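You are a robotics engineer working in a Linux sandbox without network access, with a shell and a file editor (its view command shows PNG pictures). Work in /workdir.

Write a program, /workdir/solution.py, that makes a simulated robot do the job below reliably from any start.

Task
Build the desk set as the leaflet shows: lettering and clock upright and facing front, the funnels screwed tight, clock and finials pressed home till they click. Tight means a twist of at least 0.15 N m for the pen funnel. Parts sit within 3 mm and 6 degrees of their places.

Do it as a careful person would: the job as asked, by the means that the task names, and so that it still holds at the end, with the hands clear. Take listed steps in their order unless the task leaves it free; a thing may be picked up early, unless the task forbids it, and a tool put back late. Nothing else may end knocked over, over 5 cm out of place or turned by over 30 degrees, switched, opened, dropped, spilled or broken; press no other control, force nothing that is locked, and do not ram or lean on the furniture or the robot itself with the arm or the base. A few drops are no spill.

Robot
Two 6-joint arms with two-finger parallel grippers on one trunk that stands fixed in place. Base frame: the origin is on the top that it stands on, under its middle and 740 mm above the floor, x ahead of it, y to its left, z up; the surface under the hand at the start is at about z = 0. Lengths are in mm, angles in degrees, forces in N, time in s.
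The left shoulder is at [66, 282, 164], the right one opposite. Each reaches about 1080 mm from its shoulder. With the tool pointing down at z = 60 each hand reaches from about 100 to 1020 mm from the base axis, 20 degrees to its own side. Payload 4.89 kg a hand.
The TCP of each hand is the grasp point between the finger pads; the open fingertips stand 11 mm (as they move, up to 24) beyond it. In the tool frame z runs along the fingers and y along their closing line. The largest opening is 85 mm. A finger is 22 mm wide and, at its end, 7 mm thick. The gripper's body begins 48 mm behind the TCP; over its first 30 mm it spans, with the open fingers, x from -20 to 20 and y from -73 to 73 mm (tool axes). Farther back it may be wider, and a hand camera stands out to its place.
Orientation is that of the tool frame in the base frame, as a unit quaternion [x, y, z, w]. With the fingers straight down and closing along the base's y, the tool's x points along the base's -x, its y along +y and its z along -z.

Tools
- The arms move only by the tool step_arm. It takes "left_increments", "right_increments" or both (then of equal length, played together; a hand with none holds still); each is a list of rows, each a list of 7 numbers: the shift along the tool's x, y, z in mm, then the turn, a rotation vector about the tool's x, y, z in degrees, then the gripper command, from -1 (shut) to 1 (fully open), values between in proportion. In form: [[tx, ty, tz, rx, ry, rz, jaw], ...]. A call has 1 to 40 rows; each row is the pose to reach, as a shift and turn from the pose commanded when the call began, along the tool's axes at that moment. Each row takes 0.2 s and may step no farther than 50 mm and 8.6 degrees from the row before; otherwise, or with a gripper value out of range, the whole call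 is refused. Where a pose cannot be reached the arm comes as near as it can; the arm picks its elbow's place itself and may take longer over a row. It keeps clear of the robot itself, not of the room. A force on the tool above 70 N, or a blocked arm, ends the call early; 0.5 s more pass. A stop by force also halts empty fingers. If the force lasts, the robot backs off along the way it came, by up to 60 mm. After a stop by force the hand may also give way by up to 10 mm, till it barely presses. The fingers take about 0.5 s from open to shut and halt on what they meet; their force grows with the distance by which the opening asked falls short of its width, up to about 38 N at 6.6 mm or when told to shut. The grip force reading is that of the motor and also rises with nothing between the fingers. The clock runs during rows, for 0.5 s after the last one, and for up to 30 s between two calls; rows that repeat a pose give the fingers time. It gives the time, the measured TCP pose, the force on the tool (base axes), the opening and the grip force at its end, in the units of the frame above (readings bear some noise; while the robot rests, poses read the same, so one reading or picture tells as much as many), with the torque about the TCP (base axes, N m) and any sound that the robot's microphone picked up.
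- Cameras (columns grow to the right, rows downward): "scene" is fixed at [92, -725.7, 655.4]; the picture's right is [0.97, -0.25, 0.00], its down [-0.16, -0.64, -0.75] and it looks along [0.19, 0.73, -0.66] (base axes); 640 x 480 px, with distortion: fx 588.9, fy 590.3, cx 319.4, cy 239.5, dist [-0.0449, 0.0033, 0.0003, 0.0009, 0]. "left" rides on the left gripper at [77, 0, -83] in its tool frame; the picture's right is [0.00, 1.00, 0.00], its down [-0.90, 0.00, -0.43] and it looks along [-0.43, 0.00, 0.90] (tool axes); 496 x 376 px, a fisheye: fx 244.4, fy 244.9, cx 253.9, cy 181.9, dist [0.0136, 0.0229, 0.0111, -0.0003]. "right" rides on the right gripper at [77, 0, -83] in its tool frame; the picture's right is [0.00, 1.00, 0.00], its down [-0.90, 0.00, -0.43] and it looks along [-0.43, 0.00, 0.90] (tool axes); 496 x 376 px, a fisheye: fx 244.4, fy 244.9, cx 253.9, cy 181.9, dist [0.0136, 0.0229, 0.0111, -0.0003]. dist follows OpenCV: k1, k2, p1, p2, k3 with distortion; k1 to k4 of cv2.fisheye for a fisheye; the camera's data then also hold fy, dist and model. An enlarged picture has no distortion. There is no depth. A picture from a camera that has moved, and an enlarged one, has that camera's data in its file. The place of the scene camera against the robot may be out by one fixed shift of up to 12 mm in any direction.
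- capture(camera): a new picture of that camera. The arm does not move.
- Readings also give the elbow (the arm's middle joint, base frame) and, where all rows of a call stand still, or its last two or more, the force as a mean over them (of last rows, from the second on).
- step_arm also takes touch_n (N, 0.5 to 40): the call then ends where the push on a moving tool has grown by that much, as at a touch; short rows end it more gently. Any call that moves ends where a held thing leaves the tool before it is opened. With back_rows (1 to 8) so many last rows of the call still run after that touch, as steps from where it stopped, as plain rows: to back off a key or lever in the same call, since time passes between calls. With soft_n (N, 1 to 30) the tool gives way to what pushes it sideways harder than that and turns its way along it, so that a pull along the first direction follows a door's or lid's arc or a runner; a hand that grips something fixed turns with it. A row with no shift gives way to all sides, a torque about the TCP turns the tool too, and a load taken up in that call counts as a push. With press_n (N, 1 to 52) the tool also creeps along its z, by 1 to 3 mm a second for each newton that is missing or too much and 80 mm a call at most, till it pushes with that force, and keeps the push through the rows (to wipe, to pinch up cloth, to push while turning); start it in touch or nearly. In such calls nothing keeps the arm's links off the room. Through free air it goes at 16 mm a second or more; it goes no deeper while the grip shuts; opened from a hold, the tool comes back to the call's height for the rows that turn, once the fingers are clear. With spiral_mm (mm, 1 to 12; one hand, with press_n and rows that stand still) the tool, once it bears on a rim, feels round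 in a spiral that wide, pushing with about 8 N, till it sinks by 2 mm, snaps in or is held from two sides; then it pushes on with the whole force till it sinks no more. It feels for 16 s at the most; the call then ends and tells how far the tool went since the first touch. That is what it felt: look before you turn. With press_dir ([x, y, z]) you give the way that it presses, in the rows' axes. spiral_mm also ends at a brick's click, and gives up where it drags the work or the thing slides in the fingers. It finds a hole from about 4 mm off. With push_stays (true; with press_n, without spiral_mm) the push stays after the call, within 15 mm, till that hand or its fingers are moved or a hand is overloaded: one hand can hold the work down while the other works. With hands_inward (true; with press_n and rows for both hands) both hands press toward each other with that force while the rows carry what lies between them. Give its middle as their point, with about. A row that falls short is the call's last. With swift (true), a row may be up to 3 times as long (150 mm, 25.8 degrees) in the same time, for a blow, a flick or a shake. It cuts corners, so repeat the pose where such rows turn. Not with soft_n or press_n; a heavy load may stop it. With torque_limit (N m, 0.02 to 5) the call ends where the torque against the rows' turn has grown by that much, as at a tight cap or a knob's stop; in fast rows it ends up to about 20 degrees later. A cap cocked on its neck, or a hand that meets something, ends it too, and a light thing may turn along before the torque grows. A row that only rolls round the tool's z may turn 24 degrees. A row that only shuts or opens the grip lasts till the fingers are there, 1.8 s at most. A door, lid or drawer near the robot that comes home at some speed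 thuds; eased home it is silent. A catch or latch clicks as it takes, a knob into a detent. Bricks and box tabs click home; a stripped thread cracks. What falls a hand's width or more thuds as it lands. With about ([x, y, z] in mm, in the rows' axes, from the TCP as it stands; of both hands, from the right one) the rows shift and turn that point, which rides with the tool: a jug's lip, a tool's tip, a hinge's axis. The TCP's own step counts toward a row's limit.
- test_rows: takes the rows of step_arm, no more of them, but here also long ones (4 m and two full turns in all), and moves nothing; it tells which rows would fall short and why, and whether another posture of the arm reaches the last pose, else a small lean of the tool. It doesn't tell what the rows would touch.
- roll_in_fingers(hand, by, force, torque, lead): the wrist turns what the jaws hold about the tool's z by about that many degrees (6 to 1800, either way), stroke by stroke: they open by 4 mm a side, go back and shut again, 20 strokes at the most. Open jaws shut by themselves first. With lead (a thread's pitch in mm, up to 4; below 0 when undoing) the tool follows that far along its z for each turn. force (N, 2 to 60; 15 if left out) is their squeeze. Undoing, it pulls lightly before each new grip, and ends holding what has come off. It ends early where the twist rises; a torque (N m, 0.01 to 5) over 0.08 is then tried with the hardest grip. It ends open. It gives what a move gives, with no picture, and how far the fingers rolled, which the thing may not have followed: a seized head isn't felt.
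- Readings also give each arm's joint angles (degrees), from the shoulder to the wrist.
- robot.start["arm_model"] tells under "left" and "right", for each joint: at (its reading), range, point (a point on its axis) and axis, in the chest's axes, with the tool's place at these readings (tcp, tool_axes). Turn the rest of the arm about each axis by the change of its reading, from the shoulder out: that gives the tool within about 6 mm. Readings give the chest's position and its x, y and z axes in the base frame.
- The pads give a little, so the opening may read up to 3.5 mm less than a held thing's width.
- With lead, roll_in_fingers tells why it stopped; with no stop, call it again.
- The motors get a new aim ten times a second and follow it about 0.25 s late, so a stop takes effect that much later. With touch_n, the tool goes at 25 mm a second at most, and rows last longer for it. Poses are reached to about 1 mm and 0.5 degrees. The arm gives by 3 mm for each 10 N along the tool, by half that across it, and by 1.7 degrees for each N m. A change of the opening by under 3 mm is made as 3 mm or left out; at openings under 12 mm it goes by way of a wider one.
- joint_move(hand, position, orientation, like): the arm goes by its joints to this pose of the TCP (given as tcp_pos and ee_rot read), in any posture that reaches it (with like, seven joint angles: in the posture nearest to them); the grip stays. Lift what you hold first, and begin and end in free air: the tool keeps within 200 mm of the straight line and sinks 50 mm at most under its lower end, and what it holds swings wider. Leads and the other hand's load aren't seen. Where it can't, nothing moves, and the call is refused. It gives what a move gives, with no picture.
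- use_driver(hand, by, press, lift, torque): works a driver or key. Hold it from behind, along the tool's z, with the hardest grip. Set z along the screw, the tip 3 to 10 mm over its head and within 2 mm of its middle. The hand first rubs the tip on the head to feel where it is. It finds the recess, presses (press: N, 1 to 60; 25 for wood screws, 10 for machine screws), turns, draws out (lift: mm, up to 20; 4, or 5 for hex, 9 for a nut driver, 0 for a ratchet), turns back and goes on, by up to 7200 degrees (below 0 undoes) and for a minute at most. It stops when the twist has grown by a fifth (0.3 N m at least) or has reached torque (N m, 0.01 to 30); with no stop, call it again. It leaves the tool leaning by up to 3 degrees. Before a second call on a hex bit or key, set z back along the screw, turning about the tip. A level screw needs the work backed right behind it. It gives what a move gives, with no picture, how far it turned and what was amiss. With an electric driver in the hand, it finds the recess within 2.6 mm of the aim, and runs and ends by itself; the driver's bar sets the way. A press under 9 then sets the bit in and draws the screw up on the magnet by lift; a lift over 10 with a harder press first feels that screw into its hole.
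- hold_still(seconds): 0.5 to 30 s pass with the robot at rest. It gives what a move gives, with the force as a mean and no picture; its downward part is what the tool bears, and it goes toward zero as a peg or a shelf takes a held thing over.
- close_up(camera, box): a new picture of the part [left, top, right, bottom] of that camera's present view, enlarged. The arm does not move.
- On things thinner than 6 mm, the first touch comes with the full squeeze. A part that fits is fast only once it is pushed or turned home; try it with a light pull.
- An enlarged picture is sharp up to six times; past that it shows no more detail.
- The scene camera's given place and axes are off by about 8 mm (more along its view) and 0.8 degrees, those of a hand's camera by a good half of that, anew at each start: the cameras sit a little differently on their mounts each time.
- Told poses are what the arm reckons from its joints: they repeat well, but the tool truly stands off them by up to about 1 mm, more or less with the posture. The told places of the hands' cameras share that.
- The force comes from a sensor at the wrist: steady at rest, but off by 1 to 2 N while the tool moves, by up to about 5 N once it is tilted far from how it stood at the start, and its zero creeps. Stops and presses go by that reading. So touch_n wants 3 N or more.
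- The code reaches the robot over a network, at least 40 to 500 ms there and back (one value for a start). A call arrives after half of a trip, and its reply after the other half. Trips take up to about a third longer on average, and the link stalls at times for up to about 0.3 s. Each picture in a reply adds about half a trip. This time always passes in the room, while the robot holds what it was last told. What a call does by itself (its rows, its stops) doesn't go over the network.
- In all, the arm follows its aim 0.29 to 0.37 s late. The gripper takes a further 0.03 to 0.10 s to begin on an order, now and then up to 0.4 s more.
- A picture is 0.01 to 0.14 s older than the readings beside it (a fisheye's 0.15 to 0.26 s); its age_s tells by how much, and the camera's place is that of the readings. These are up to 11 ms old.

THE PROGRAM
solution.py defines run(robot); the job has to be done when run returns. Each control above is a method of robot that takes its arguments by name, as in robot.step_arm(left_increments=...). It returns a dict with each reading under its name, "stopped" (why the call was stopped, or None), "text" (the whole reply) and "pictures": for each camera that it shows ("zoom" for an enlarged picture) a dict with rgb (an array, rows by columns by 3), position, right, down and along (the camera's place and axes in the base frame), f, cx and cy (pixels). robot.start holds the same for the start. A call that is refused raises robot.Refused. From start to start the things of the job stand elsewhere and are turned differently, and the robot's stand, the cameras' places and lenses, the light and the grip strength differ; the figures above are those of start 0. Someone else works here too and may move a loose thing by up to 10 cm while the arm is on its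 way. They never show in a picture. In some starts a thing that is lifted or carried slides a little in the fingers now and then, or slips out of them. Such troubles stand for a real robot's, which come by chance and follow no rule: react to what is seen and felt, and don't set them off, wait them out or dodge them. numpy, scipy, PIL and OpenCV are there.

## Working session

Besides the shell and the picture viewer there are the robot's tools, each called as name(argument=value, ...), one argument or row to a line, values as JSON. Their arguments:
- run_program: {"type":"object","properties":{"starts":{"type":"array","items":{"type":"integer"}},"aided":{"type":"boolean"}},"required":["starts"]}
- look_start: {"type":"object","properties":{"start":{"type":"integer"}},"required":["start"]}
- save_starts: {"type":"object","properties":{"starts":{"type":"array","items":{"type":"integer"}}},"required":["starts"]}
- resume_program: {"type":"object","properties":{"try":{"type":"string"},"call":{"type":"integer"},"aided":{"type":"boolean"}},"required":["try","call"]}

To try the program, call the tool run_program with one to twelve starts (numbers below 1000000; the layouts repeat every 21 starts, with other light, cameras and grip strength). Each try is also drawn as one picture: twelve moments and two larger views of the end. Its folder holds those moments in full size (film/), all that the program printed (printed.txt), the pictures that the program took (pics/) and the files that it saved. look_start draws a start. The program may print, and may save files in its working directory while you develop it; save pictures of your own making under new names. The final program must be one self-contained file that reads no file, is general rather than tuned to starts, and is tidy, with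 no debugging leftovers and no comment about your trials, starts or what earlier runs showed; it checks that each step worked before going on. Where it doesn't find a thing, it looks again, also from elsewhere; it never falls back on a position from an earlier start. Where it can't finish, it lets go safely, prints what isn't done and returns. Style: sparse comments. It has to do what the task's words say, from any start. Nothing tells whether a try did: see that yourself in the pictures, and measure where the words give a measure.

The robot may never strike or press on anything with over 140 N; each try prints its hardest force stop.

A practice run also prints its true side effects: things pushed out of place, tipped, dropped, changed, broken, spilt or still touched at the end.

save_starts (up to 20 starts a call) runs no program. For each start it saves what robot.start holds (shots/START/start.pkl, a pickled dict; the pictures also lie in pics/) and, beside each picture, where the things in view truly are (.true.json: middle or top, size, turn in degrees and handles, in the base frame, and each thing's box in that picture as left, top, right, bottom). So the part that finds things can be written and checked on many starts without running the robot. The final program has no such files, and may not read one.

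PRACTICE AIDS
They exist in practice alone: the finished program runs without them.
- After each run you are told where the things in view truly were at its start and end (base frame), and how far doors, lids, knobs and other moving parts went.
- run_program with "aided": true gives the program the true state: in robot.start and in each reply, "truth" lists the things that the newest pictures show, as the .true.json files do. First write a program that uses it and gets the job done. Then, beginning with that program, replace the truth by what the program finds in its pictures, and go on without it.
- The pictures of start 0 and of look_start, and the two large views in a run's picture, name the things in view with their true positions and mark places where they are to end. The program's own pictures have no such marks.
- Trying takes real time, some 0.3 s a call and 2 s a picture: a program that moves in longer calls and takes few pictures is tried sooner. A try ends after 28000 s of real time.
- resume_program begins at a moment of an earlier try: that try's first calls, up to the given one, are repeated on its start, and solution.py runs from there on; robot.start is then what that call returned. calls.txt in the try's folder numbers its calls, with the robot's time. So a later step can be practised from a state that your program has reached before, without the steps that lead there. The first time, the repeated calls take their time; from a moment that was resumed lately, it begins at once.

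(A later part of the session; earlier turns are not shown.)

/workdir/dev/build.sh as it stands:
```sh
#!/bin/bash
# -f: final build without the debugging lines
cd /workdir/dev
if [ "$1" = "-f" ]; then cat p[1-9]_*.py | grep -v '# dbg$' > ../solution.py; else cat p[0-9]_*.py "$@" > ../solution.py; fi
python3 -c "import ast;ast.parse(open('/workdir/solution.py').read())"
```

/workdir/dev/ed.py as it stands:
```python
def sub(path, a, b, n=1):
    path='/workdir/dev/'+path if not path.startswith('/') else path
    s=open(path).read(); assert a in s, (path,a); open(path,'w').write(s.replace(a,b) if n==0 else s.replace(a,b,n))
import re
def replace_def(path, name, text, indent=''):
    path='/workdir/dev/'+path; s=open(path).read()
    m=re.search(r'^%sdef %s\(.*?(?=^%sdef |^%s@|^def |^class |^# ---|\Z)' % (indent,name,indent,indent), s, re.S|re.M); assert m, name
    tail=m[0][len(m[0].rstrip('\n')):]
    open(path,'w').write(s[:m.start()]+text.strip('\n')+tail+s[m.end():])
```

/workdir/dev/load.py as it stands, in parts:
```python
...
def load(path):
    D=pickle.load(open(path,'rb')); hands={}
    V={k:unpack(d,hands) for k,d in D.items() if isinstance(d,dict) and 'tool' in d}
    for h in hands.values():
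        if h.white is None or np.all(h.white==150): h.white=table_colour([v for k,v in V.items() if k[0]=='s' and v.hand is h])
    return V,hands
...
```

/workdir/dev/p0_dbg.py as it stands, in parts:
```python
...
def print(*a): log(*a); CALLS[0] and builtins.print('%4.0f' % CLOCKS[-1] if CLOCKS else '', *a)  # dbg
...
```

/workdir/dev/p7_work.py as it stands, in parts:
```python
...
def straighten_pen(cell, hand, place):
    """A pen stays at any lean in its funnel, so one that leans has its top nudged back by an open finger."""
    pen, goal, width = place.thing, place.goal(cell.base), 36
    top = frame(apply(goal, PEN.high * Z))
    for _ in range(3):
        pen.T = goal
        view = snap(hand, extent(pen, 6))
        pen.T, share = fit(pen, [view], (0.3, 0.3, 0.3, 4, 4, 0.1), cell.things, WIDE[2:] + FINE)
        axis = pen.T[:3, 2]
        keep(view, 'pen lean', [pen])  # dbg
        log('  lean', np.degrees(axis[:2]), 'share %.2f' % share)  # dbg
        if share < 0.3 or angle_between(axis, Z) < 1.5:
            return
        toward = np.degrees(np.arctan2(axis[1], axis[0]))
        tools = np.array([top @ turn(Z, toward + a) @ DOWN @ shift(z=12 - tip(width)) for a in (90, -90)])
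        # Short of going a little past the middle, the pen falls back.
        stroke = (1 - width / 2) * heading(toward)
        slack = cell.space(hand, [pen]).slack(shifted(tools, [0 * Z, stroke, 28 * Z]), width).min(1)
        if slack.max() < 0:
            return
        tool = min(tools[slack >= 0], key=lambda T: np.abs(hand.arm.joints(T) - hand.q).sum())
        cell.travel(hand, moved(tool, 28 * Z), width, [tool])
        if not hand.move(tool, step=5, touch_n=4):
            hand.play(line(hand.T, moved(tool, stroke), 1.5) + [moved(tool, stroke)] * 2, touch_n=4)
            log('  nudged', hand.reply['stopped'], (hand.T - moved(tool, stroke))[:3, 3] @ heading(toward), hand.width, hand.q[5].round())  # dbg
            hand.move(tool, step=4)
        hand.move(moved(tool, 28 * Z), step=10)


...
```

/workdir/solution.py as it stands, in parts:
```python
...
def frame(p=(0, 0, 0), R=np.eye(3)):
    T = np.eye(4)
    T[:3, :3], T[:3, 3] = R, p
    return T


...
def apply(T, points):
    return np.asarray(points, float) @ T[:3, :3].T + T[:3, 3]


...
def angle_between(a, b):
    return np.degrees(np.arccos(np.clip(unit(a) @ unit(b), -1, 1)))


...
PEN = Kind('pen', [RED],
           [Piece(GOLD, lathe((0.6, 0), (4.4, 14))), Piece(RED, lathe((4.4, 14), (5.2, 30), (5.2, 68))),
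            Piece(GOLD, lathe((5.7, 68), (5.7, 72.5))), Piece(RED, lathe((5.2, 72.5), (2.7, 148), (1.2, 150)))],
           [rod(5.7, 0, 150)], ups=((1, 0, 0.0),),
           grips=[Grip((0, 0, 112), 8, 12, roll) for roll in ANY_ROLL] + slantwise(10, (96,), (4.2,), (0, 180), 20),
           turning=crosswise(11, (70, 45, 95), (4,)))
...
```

```bash
cd /workdir; cat runs/066_start114/log.txt | cut -c1-150 | tail -62
```

```text
 ckpt 462 held pen
1331   base [-2.82 -0.7  -0.25  0.    0.    0.  ] share 0.93
1331   host [-0.02 -0.03 -0.07 -0.11  0.   -0.05] share 1.00
1334   load [ 0.07  0.02 -0.09  0.11  0.05 -0.  ] shares [0.75 0.7  8.  ] 8.8
1334   base [ 0.01  0.26 -0.13  0.    0.   -0.03] share 0.96
1334   host [-0.33  0.28 -0.02  0.42  0.67 -0.01] share 0.89
1337   above [ 0.07 -0.27  0.07 -0.27  0.2   0.11] push -0.2
1339   above [ 0.12  0.04  0.37  0.13 -0.23  0.11] push 0.8
1344   slid None False short 0.93 [ 0.38  1.03 -0.92  0.61 -1.01  0.11] F [-0.4 -0.3  9.8] 
1349   lean [ 1.75 -1.3 ] share 0.83
1361   nudged None 0.13709237188631543 36.4 -77.0
1365   lean [-0.56  0.26] share 0.81
1365   verify pen [-0.77 -0.28 -0.48  0.6  -0.08 -0.05] share 0.80 cover 0.23
1365 first [([314.0, -77.0, 122.0], 1)]
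1384 10 staged [([318.0, -76.0, 122.0], 3)]
1384   lean [3.3  0.64] share 0.83
1395   nudged None 0.30742137459726954 36.4 -28.0
1400   lean [-0.54  0.67] share 0.87
1400 10   after [([314.0, -76.0, 122.0], 1)]
1420 55 staged [([317.0, -75.0, 122.0], 4)]
1420   lean [2.47 2.52] share 0.81
1433   nudged None -0.4160292359768908 36.4 6.0
1438   lean [-0.32 -0.69] share 0.89
1438 55   after [([314.0, -78.0, 122.0], 1)]
1459 100 staged [([316.0, -75.0, 122.0], 2)]
1459   lean [1.06 1.91] share 0.78
1472   nudged None -0.3534594168636399 36.4 21.0
1477   lean [ 1.64 -1.31] share 0.85
1489   nudged None 0.19380450154058346 36.4 101.0
1494   lean [1.46 1.6 ] share 0.70
1507   nudged None -0.17817686302408056 36.4 8.0
1511 100   after [([317.0, -80.0, 122.0], 4)]
1532 145 staged [([313.0, -79.0, 122.0], 4)]
1532   lean [-2.66 -2.53] share 0.84
1545   nudged None -0.3044419883981791 36.4 1.0
1549   lean [1.1 0.5] share 0.82
1549 145   after [([316.0, -76.0, 122.0], 1)]
1570 190 staged [([313.0, -77.0, 122.0], 2)]
1570   lean [-1.54 -0.52] share 0.79
1582   nudged None 0.13617596930257886 36.4 -24.0
1587   lean [0.49 1.39] share 0.93
1587 190   after [([316.0, -75.0, 122.0], 2)]
1607 235 staged [([316.0, -79.0, 122.0], 2)]
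1607   lean [ 1.26 -1.88] share 0.78
1618   nudged None -0.16337574463307772 36.4 -97.0
1622   lean [-0.74  0.53] share 0.77
1622 235   after [([314.0, -76.0, 122.0], 1)]
1642 280 staged [([316.0, -80.0, 122.0], 3)]
1642   lean [ 1.07 -3.09] share 0.83
1653   nudged None -0.31368599107422973 36.4 -112.0
1658   lean [-0.52  0.76] share 0.77
1658 280   after [([314.0, -76.0, 122.0], 1)]
1678 325 staged [([318.0, -78.0, 122.0], 3)]
1678   lean [ 2.96 -1.59] share 0.79
1688   nudged None 0.006280943173142363 36.4 -69.0
1692   lean [-0.52  0.26] share 0.80
1692 325   after [([314.0, -76.0, 122.0], 1)]
```

```bash
cd /workdir; python3 - <<'E'
import pickle
d=pickle.load(open('runs/066_start114/x.pkl','rb'))
print([k for k in d if 'lean' in k])
E
./py dev/show.py 066_start114 9-12
```

```text
['002 pen lean', '003 pen lean', '005 pen lean', '006 pen lean', '007 pen lean', '008 pen lean', '009 pen lean', '010 pen lean', '011 pen lean', '012 pen lean', '013 pen lean', '014 pen lean', '015 pen lean', '016 pen lean', '017 pen lean', '018 pen lean', '019 pen lean', '020 pen lean', '021 pen lean']
```

View /tmp/o.png

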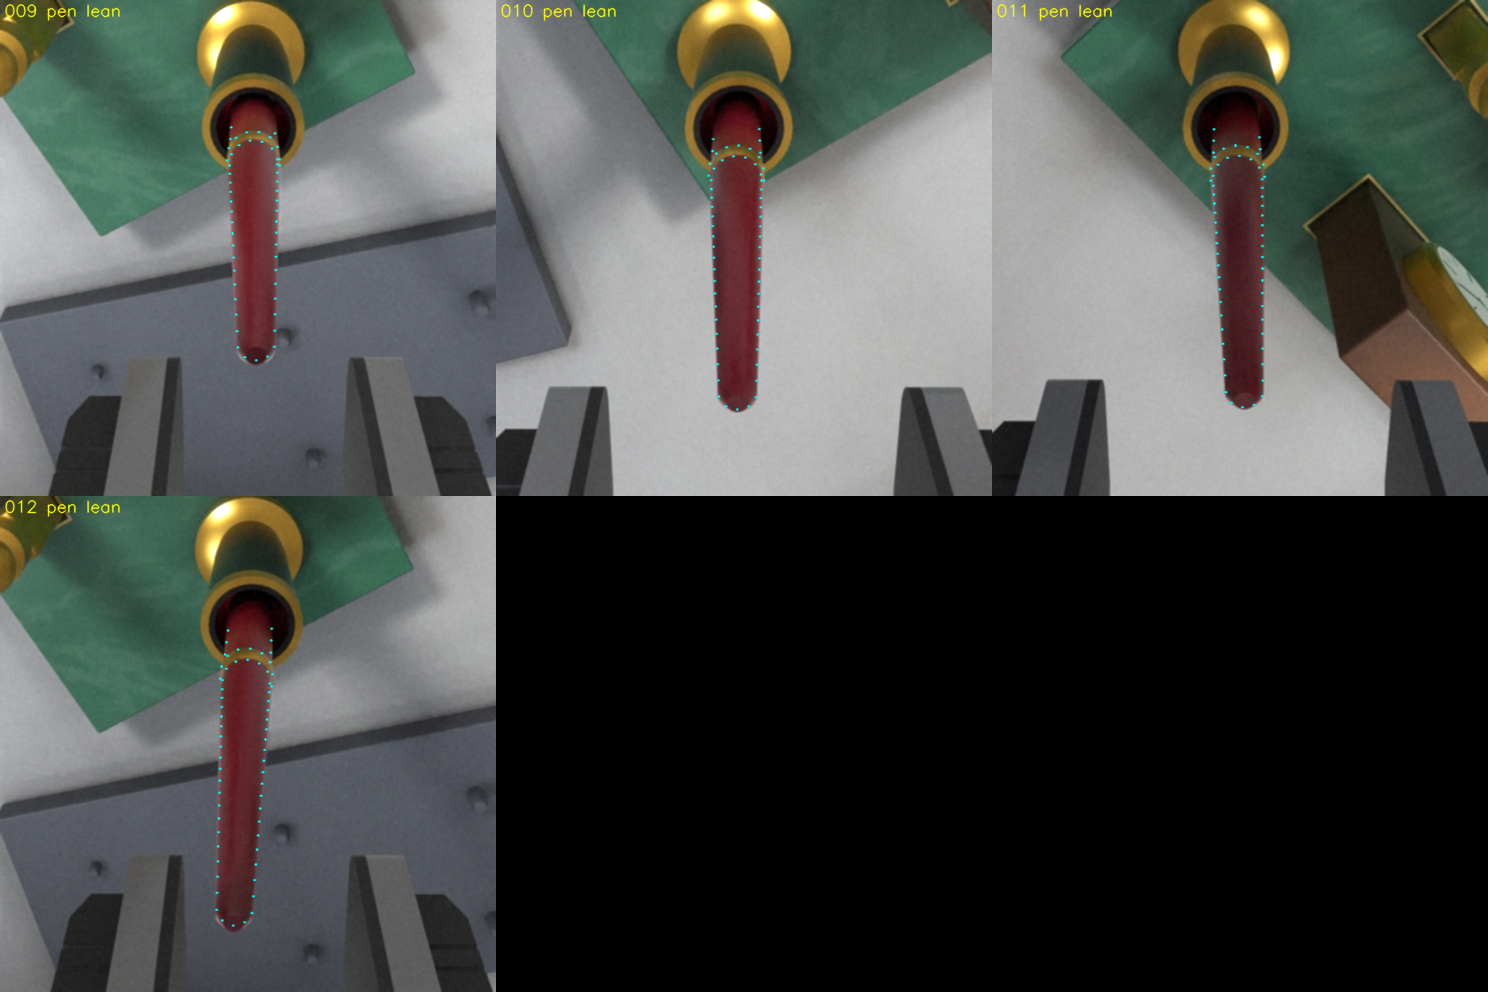

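```bash
cd /workdir; cat > /tmp/e.py <<'E'
import sys; sys.path.insert(0,'dev')
from ed import *
sub('p7_work.py','''    top = frame(apply(goal, PEN.high * Z))
    for _ in range(3):''','''    top = frame(apply(goal, PEN.high * Z))
    for _ in range(6):''')
sub('p7_work.py','angle_between(axis, Z) < 1.5','angle_between(axis, Z) < 1.7')
E
python3 /tmp/e.py; cp -r dev bak/dev_066; dev/build.sh -f; python3 dev/lint.py solution.py; grep -n "#" solution.py | grep -v "# -----" | cut -c1-170; grep -n "dbg\|log(\|keep(\|pickle\|open(" solution.py; grep -n -A26 "^def straighten_pen" solution.py
```

```text
2613 lines; over 120: 0 over 130: 0 over 140: 0 max 120
151:# Against the room the forearm counts as thicker, most of all at its square end.
435:# A part's origin is the middle of its foot, z is up and -y is its front. The clock's z points out of its dial.
1978:    # The edges of the lying sign are so low that the fingertips have to brush the ground.
2119:    # Close over the polished base, glare may hide most edges.
2354:        # Short of going a little past the middle, the pen falls back.
396:            warm, yellow, light = np.log(r / g), np.log(g / b), np.maximum(r, g) - 0.05
402:                    DARK: ramp(-np.log(light + 0.02), 0.95, 1.35) * ramp(np.abs(warm), 0.3, 0.15),
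897:    light = np.log(0.1 + view.balanced[..., 1])
925:    r, g, b = np.log(colour.mean(0) + 0.05).T
2341:def straighten_pen(cell, hand, place):
2342-    """A pen stays at any lean in its funnel, so one that leans has its top nudged back by an open finger."""
2343-    pen, goal, width = place.thing, place.goal(cell.base), 36
2344-    top = frame(apply(goal, PEN.high * Z))
2345-    for _ in range(6):
2346-        pen.T = goal
2347-        view = snap(hand, extent(pen, 6))
2348-        pen.T, share = fit(pen, [view], (0.3, 0.3, 0.3, 4, 4, 0.1), cell.things, WIDE[2:] + FINE)
2349-        axis = pen.T[:3, 2]
2350-        if share < 0.3 or angle_between(axis, Z) < 1.7:
2351-            return
2352-        toward = np.degrees(np.arctan2(axis[1], axis[0]))
2353-        tools = np.array([top @ turn(Z, toward + a) @ DOWN @ shift(z=12 - tip(width)) for a in (90, -90)])
2354-        # Short of going a little past the middle, the pen falls back.
2355-        stroke = (1 - width / 2) * heading(toward)
2356-        slack = cell.space(hand, [pen]).slack(shifted(tools, [0 * Z, stroke, 28 * Z]), width).min(1)
2357-        if slack.max() < 0:
2358-            return
2359-        tool = min(tools[slack >= 0], key=lambda T: np.abs(hand.arm.joints(T) - hand.q).sum())
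2360-        cell.travel(hand, moved(tool, 28 * Z), width, [tool])
2361-        if not hand.move(tool, step=5, touch_n=4):
2362-            hand.play(line(hand.T, moved(tool, stroke), 1.5) + [moved(tool, stroke)] * 2, touch_n=4)
2363-            hand.move(tool, step=4)
2364-        hand.move(moved(tool, 28 * Z), step=10)
2365-
2366-
2367-def judge(cell, place, view):
```

```bash
cd /workdir; cat dev/p6_plan.py
```

```text
# ---------------------------------------------------------------- choosing hands and grips

class Place:
    """Where a part belongs on the base, on which earlier parts it rests, and how deep it goes in along its way."""

    def __init__(self, kind, pose, depth, hosts=(), way=-Z, sunk=TOP):
        self.kind, self.pose, self.depth, self.hosts, self.way, self.sunk = kind, pose, depth, hosts, way, sunk
        self.standoff = depth + (STANDOFF if way[2] else 8)
        self.thing = None

    def goal(self, base):
        """The part's pose as its hosts stand now."""
        if len(self.hosts) == 2:
            a, b = (apply(host.thing.T, (5, 0, 52)) for host in self.hosts)
            return upright((a + b) / 2 - self.depth * Z, np.degrees(np.arctan2(*(b - a)[1::-1])))
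        if self.hosts:
            host = self.hosts[0]
            mouth = apply(inv(host.pose), self.pose[:3, 3] - self.depth * self.way)
            if self.kind.round and self.way[2]:
                return moved(base.T @ self.pose, apply(host.thing.T, mouth) - apply(base.T @ host.pose, mouth))
            return host.thing.T @ inv(host.pose) @ self.pose
        return base.T @ self.pose


def places():
    """The leaflet's steps, in their order."""
    case = Place(CASE, shift(*CASE_AT, TOP - 10), 10)
    clock = Place(CLOCK, case.pose @ CLOCK_IN_CASE, 7.5, [case], Y)
    pillars = [Place(PILLAR, upright((*at, TOP - 12), 180 * (at[0] > 0)), 12) for at in PILLARS_AT]
    sign = Place(SIGN, shift(0, PILLARS_AT[0][1], TOP + 4), 36, pillars)
    finials = [Place(FINIAL, pillar.pose @ shift(z=52), 6, [pillar]) for pillar in pillars]
    rosettes = [Place(ROSETTE, shift(*at, TOP), STUD_TOP - TOP) for at in STUDS_AT]
    funnels = [Place(FUNNEL, shift(*at, TOP + 9), STUD_TOP - TOP - 9) for at in STUDS_AT]
    pens = [Place(PEN, funnel.pose @ shift(z=15), 45, [funnel], sunk=TOP + 69) for funnel in funnels]
    return [case, clock, *pillars, sign, *finials, *rosettes, *funnels, *pens]


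class Load:
    def __init__(self, thing, pose, width, point):
        self.thing, self.pose, self.width, self.point = thing, pose, width, point
        self.down, self.unsure, self.attempts = -(thing.T @ inv(pose))[2, :3], False, 0

    def grip(self):
        grip = Grip(self.point, self.width, 0, 0)
        grip.tool = inv(self.pose)
        return grip

    def fit_for_use(self):
        """Whether the part may be fitted as it is held: pressing and screwing want the fingers along its axis."""
        kind = self.thing.kind
        slant = angle_between(self.pose[:3, 2], -Z)
        if kind is SIGN:
            return self.thing.oriented and slant < 25
        return self.attempts < 2 and slant < {FUNNEL: 4, FINIAL: 25}.get(kind, 180)

    def beads(self):
        beads = carried(self.pose, self.thing.kind.beads)
        return np.vstack([beads, beads + (0, 0, 25, 0)]) if self.unsure else beads


class Move:
    """One carry: to the part's place (spun about its own axis), or else to a resting pose, let go with a lean."""

    def __init__(self, hand, grip, spare, spin=np.eye(4), rest=None, lean=None):
        self.hand, self.grip, self.spare, self.spin, self.rest, self.lean = hand, grip, spare, spin, rest, lean


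RELEASE, STANDOFF, APPROACH, RETREAT = 9, 30, 55, 25
TOPPLES = [(30, 2), (50, 2), (62, 3), (68, 4), (70, 8)]


def shifted(poses, offsets):
    """Each pose with each of the offsets added to its position."""
    poses = np.repeat(poses[:, None], len(offsets), 1)
    poses[..., :3, 3] += offsets
    return poses


def effort(space, tools, width, spare, out, back=RETREAT, loose=False):
    """How awkward it is to take or leave a part at each tool pose; infinite where it can't be done.

    The part goes in or out by the shift out. A loose one may also come back the way the hand went.
    """
    cost = np.full(len(tools), np.inf)
    some = np.flatnonzero(np.min([space.slack(tools, width + more) for more in range(spare, -1, -17)], 0) > 0)
    if len(some):
        backs = space.slack(tools[some, None] @ np.array([shift(z=-d) for d in (10, back / 2, back)]),
                            min(width + spare, OPEN))
        lifts = space.slack(shifted(tools[some], np.outer((0, 0.5, 1), out)), width)
        q = space.arm.joints(tools[some])
        limit = np.minimum(q - JOINT_RANGE[:, 0], JOINT_RANGE[:, 1] - q).min(1)
        strain = np.maximum(0, 14 - backs[:, -1]) + np.maximum(0, 20 - limit) / 2
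        cost[some] = np.where(backs.min(1) > 0, strain + np.where(lifts.min(1) > 0, 0, 8 if loose else np.inf), np.inf)
    return cost


def way_out(thing):
    """The lift that frees a part from where it stands."""
    if thing.sunk > thing.T[2, 3]:
        return thing.T[:3, 2] * (thing.sunk - thing.T[2, 3] + STANDOFF)
    return Z * (STANDOFF + 10)


def takes(space, thing, grips):
    """The grips by which a hand can take the thing, as (cost, grip, spare opening)."""
    best, tools = {}, {g: thing.T @ g.lean @ g.tool for g in grips}
    for width, spare in sorted({(g.width, spare) for g in grips for spare in g.spares}, reverse=True):
        some = [g for g in grips if g.width == width and spare in g.spares and g not in best and tools[g][2, 2] < -0.3]
        if some:
            costs = effort(space, np.array([tools[g] for g in some]), width, spare, way_out(thing),
                           APPROACH, not thing.seat)
            best.update({g: (cost + g.cost + 6 * (spare < g.spares[0]), g, spare)
                         for cost, g in zip(costs, some) if cost < np.inf})
    return list(best.values())


def fittings(space, place, base, grips):
    """For each grip with which a hand can fit the part: the costs and the spins about the part's axis."""
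    goal, out = place.goal(base), -base.T[:3, :3] @ place.way * place.standoff
    spins = np.array([turn(Z, a) for a in ANY_ROLL] if place.kind.round and place.way[2] else [np.eye(4)])
    found, alike = {}, {}
    for grip in grips:
        roll = turn(Z, yaw_of(grip.tool @ turn(Z, 90))) if len(spins) > 1 else np.eye(4)
        key = np.round(inv(roll) @ grip.tool, 2).tobytes().replace(np.float64(-0.0).tobytes(), np.float64(0).tobytes())
        if key not in alike:
            alike[key] = effort(space, goal @ spins @ inv(roll) @ grip.tool, grip.width, place.kind.release, out)
        if alike[key].min() < np.inf:
            found[grip] = alike[key] + 2 * (place.kind is FUNNEL) * np.isinf(alike[key]).sum(), spins @ inv(roll)
    return found


def prop_poses():
    """Poses, in the case's frame, at which shut fingers touch its back, and how far from the clock's axis they do."""
    fingers, poses, misses = finger_beads(0), [], []
    leans = [(0, 0), *itertools.product(range(-90, 91, 30), (12, 25, 40, 55))]
    for (x, z), (side, tilt), roll in itertools.product(((0, 60), (0, 80), (13, 80), (-13, 80)),
                                                        leans, range(0, 360, 45)):
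        T = shift(x, 0, z) @ turn(Z, side) @ turn(X, -tilt) @ DOWN @ turn(Z, roll) @ shift(z=3 - tip(0))
        behind = carried(T, fingers)
        behind = behind[(np.abs(behind[:, 0]) < 29 + behind[:, 3]) & (behind[:, 2] < 89 + behind[:, 3])]
        x, y, z, radius = behind[np.argmin(behind[:, 1] - behind[:, 3])]
        if abs(x) < 22:
            poses.append(moved(T, Y * (11 + radius - y)))
            misses.append(np.hypot(2 * x, z - 60))
    return np.array(poses), np.array(misses)


def props(cell, hand, case, tools):
    """For each of the hand's poses at the clock, the other hand's behind the case, as (cost, pose), best first."""
    helper = cell.other(hand)
    poses, misses = prop_poses()
    poses, back = case.T @ poses, case.T[:3, 1]
    slack = cell.space(helper, [case]).slack(shifted(poses, np.outer((0, 3), back)), 0).min(1)
    poses, slack, misses = poses[slack > 0], slack[slack > 0], misses[slack > 0]
    q = helper.arm.joints(poses)
    limit = np.minimum(q - JOINT_RANGE[:, 0], JOINT_RANGE[:, 1] - q).min(1)
    strain = np.maximum(0, 12 - slack) + np.maximum(0, 20 - limit) / 2 + 5 * (1 + poses[:, :3, 2] @ back) + misses / 5
    found, arms = [], arm_beads(helper, q, 0)
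    for tool in tools:
        gaps = gap_between(arms, arm_beads(hand, hand.arm.joints(tool), 45)) - ARM_GAP if len(poses) else slack
        costs = strain + np.maximum(0, 10 - gaps) + 8 * np.maximum(0, 1 - gaps)
        found.append([(costs[k], poses[k]) for k in np.argsort(costs) if gaps[k] > -7])
    return found


def pressings(cell, hand, place, grips):
    """As fittings, for the clock: only the grips that leave the other hand room behind the case."""
    fits = fittings(cell.space(hand, cell.loose(CLOCK)), place, cell.base, grips)
    backings = props(cell, hand, place.hosts[0].thing, [place.goal(cell.base) @ grip.tool for grip in fits])
    return {grip: (costs + found[0][0], spins)
            for (grip, (costs, spins)), found in zip(fits.items(), backings) if found}


def roomy(cell, T, limit):
    """Whether, with the base at this pose, the two hands could press the clock in with no more than so much strain."""
    trial, (case, clock, *_) = copy(cell), places()
    trial.base, case.thing = Thing(BASE, T), Thing(CASE, T @ case.pose)
    trial.things = [trial.base, case.thing] + [t for t in cell.things if t.kind not in (BASE, CASE)]
    return any(costs.min() + grip.cost < limit for hand in cell.hands
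               for grip, (costs, _) in pressings(trial, hand, clock, CLOCK.grips).items())


def drags(cell):
    """Small clear moves of the base to where there is room for the clock, as (hand, tool poses in the case's socket).

    Parted fingers are stiff only across the socket, so they turn the base or shift it that way.
    """
    base = cell.base
    blocks = cell.body() + [b for t in cell.things if base not in (t, t.seat) for b in t.blocks()]
    options = itertools.product((0, 13, -13, 23, -23, 50, -50), (0, 20, -20, 40, -40))
    for angle, way in sorted(options, key=lambda o: abs(o[0]) ** 1.2 + abs(o[1]))[1:]:
        goal = base.T @ shift(y=way) @ turn(Z, angle)
        path = np.array([base.T] + line(base.T, goal @ turn(Z, 4 * np.sign(angle)), 4, 2))
        beads = carried(path, BASE.beads)
        gaps, rear = block_gap(blocks, beads), beads[..., 0].min(1)
        if gaps.min() < min(gaps[0] - 1, 10) or rear.min() < min(rear[0], PLAN[0, 0, 0] + 20):
            continue
        holds = [(hand, path @ grip.tool) for hand in cell.hands for grip in SOCKET_GRIPS]
        costs = [effort(cell.space(hand, [base]), tools, SOCKET_WIDTH, 0, 40 * Z).max() for hand, tools in holds]
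        if min(costs) < np.inf and roomy(cell, goal, 22):
            yield holds[int(np.argmin(costs))]


def free_spots(cell, thing):
    """Bare places on the table, the roomiest near the thing first."""
    spots = np.array([(x, y, 20.0, 0) for x in range(130, 520, 26) for y in range(-420, 421, 26)])
    blocks = cell.body(110) + [b for t in cell.things if t is not thing for b in t.blocks()]
    room = block_gap(blocks, spots[:, None], 90.0) - thing.kind.radius / 2
    order = np.argsort(0.12 * np.linalg.norm(spots[:, :2] - thing.middle[:2], axis=1) - room)
    chosen = []
    for spot in spots[order][room[order] > 22, :3] * [1, 1, 0]:
        if all(np.linalg.norm(spot - other) > 45 for other in chosen):
            chosen.append(spot)
    return chosen[:14]


def ledges(cell):
    """Places at the rack's edges where the sign can lie so far out that a finger gets under it."""
    spots = [((0, -96), 180)] + [((side * 51, y), -90 * side) for side in (1, -1) for y in (-57, -20, 20)]
    return [t.T @ upright((*at, RACK_TOP), yaw) for t in cell.things if t.kind is RACK for at, yaw in spots]


def laying(kind, rest, grip):
    """The lean from a resting pose with which this grip can leave the part, or None. A disc may topple flat."""
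    leans = [np.eye(4)]
    if kind in (CLOCK, ROSETTE) and rest[2, 2] > 0.999:
        side = unit(grip.tool[:3, 2] * [-1, -1, 0])
        for angle, drop in TOPPLES:
            cos, sin, _ = heading(angle)
            leans.append(moved(kind.resting(cos * Z + sin * side), drop * Z - kind.high[0] * (1 - cos) * side))
    for lean in leans:
        tool = rest @ lean @ grip.tool
        palm, fingers = (block_gap([TABLE], carried(tool, spheres)) for spheres in (PALM, finger_beads(grip.width)))
        if tool[2, 2] < -0.3 and palm > 6.5 and fingers > 0.45:
            return lean
    return None


def plan(cell, thing, place, prefer=None):
    """The next carry that brings the thing to its place or nearer to that, with its cost; None if there is none."""
    kind = thing.kind
    spaces = {hand: cell.space(hand, [thing]) for hand in cell.hands}
    present = [thing.holder.held.grip()] if thing.holder else []
    usual = PRY_FACE_UP if kind is SIGN and thing.T[2, 2] < 0.9 else kind.grips
    grips = usual + [grip for grip in present if thing.holder.held.fit_for_use()]
    fits = {hand: pressings(cell, hand, place, grips) if kind is CLOCK else fittings(space, place, cell.base, grips)
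            for hand, space in spaces.items()}

    def swing(hand, A, B):
        return np.linalg.norm((hand.arm.joints(A) - hand.arm.joints(B)) * LEVERS, axis=-1) / 150

    def dislike(hand, grip):
        return sum(4 + 11 * (g is grip) for h, g in cell.tried if h is hand) + 12 * (prefer not in (None, hand))

    def ways_to_hold(hand, part, grips):
        if part.holder:
            return [(0, grip, RELEASE) for grip in present if grip in grips and hand is part.holder]
        return takes(spaces[hand], part, [grip for grip in grips if grip not in present])

    def direct(part):
        moves = []
        for hand in cell.hands:
            for cost, grip, spare in ways_to_hold(hand, part, list(fits[hand])):
                costs, spins = fits[hand][grip]
                goals = place.goal(cell.base) @ spins @ grip.tool
                costs = costs + np.nan_to_num(swing(hand, part.T @ grip.tool, goals))
                cost += (dislike(hand, grip) * (part is thing)
                         + np.linalg.norm(part.middle - hand.arm.foot * hand.arm.mirror) / 200)
                moves.append((cost + costs.min(), Move(hand, grip, spare, spins[costs.argmin()])))
        return min(moves, key=lambda m: m[0], default=(np.inf, None))

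    def turnable(part, grips):
        return min([cost for hand in cell.hands for cost, _, _ in takes(spaces[hand], part, grips)], default=np.inf)

    def onto(ledge):
        """The carries of the sign to a ledge. One that lies face down is taken there to be turned over."""
        for rest, after in ((ledge @ FACE_UP, 25 + direct(Thing(kind, ledge @ FACE_UP))[0]),
                            (ledge @ FACE_DOWN, 150 + turnable(Thing(kind, ledge @ FACE_DOWN), PRY_FACE_DOWN))):
            after += 15 * sum(np.allclose(rest, old) for old in thing.laid)
            for hand, cost, grip, spare in holds:
                lean = tipped(FACE_UP, 5.5) if grip in PRY_FACE_UP + PRY_FACE_DOWN else np.eye(4)
                tool = rest @ lean @ grip.tool
                if tool[2, 2] < -0.3 and after < np.inf:
                    cost += effort(spaces[hand], tool[None], grip.width, grip.spares[-1], STANDOFF * Z)[0]
                    yield cost + dislike(hand, grip) + after, Move(hand, grip, spare, rest=rest, lean=lean)

    best = straight = direct(thing)
    if best[0] < (np.inf if present else 45):
        return best
    holds = [(hand, *take) for hand in cell.hands
             for take in ways_to_hold(hand, thing, kind.turning + usual + present)]
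    if kind is SIGN:
        return min([best] + [way for ledge in ledges(cell) for way in onto(ledge)], key=lambda way: way[0])
    ready = next((rest for rest in kind.rests if rest[2, 2] > 0.999), kind.rests[0])
    righting = [grip for grip in kind.turning + usual if laying(kind, np.eye(4), grip) is not None]
    for rest, last in [(ready, True)] + [(rest, False) for rest in kind.rests if rest[2, 2] < 0.1][:1]:
        lays = [(cost + dislike(hand, grip) + 30 * (1 - lean[2, 2]), hand, grip, spare, lean)
                for hand, cost, grip, spare in holds if (lean := laying(kind, rest, grip)) is not None]
        for spot in free_spots(cell, thing):
            poses, ways = np.array([upright(spot, yaw) @ rest for yaw in range(0, 360, 20)]), []
            for cost, hand, grip, spare, lean in sorted(lays, key=lambda lay: lay[0])[:6]:
                tools = poses @ lean @ grip.tool
                costs = effort(spaces[hand], tools, grip.width, RELEASE, STANDOFF * Z)
                costs += cost + np.nan_to_num(swing(hand, thing.T @ grip.tool, tools))
                ways += [(c, k, Move(hand, grip, spare, rest=poses[k], lean=lean))
                         for k, c in enumerate(costs) if c < np.inf]
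            after = {}
            for cost, k, move in sorted(ways, key=lambda w: w[0]):
                fresh = k not in after and not any(np.allclose(poses[k], old) for old in thing.laid)
                if fresh and len(after) < (2 if kind.round and kind is not CLOCK and last else 9):
                    part = Thing(kind, poses[k])
                    after[k] = 25 + direct(part)[0] if last else 75 + turnable(part, righting)
                    best = min(best, (cost + after[k], move), key=lambda b: b[0])
            if best[0] < (60 if last else 110) and best is not straight:
                break
        if best[1]:
            break
    return best
```

```bash
cd /workdir && wc -l solution.py && python3 dev/lint.py solution.py; grep -n "dbg\|truth\|open(" solution.py | head; ls runs 2>/dev/null | tail -5
```

```text
2612 solution.py
2613 lines; over 120: 0 over 130: 0 over 140: 0 max 120
062_start114
063_start114
064_start114
065_start114
066_start114
```

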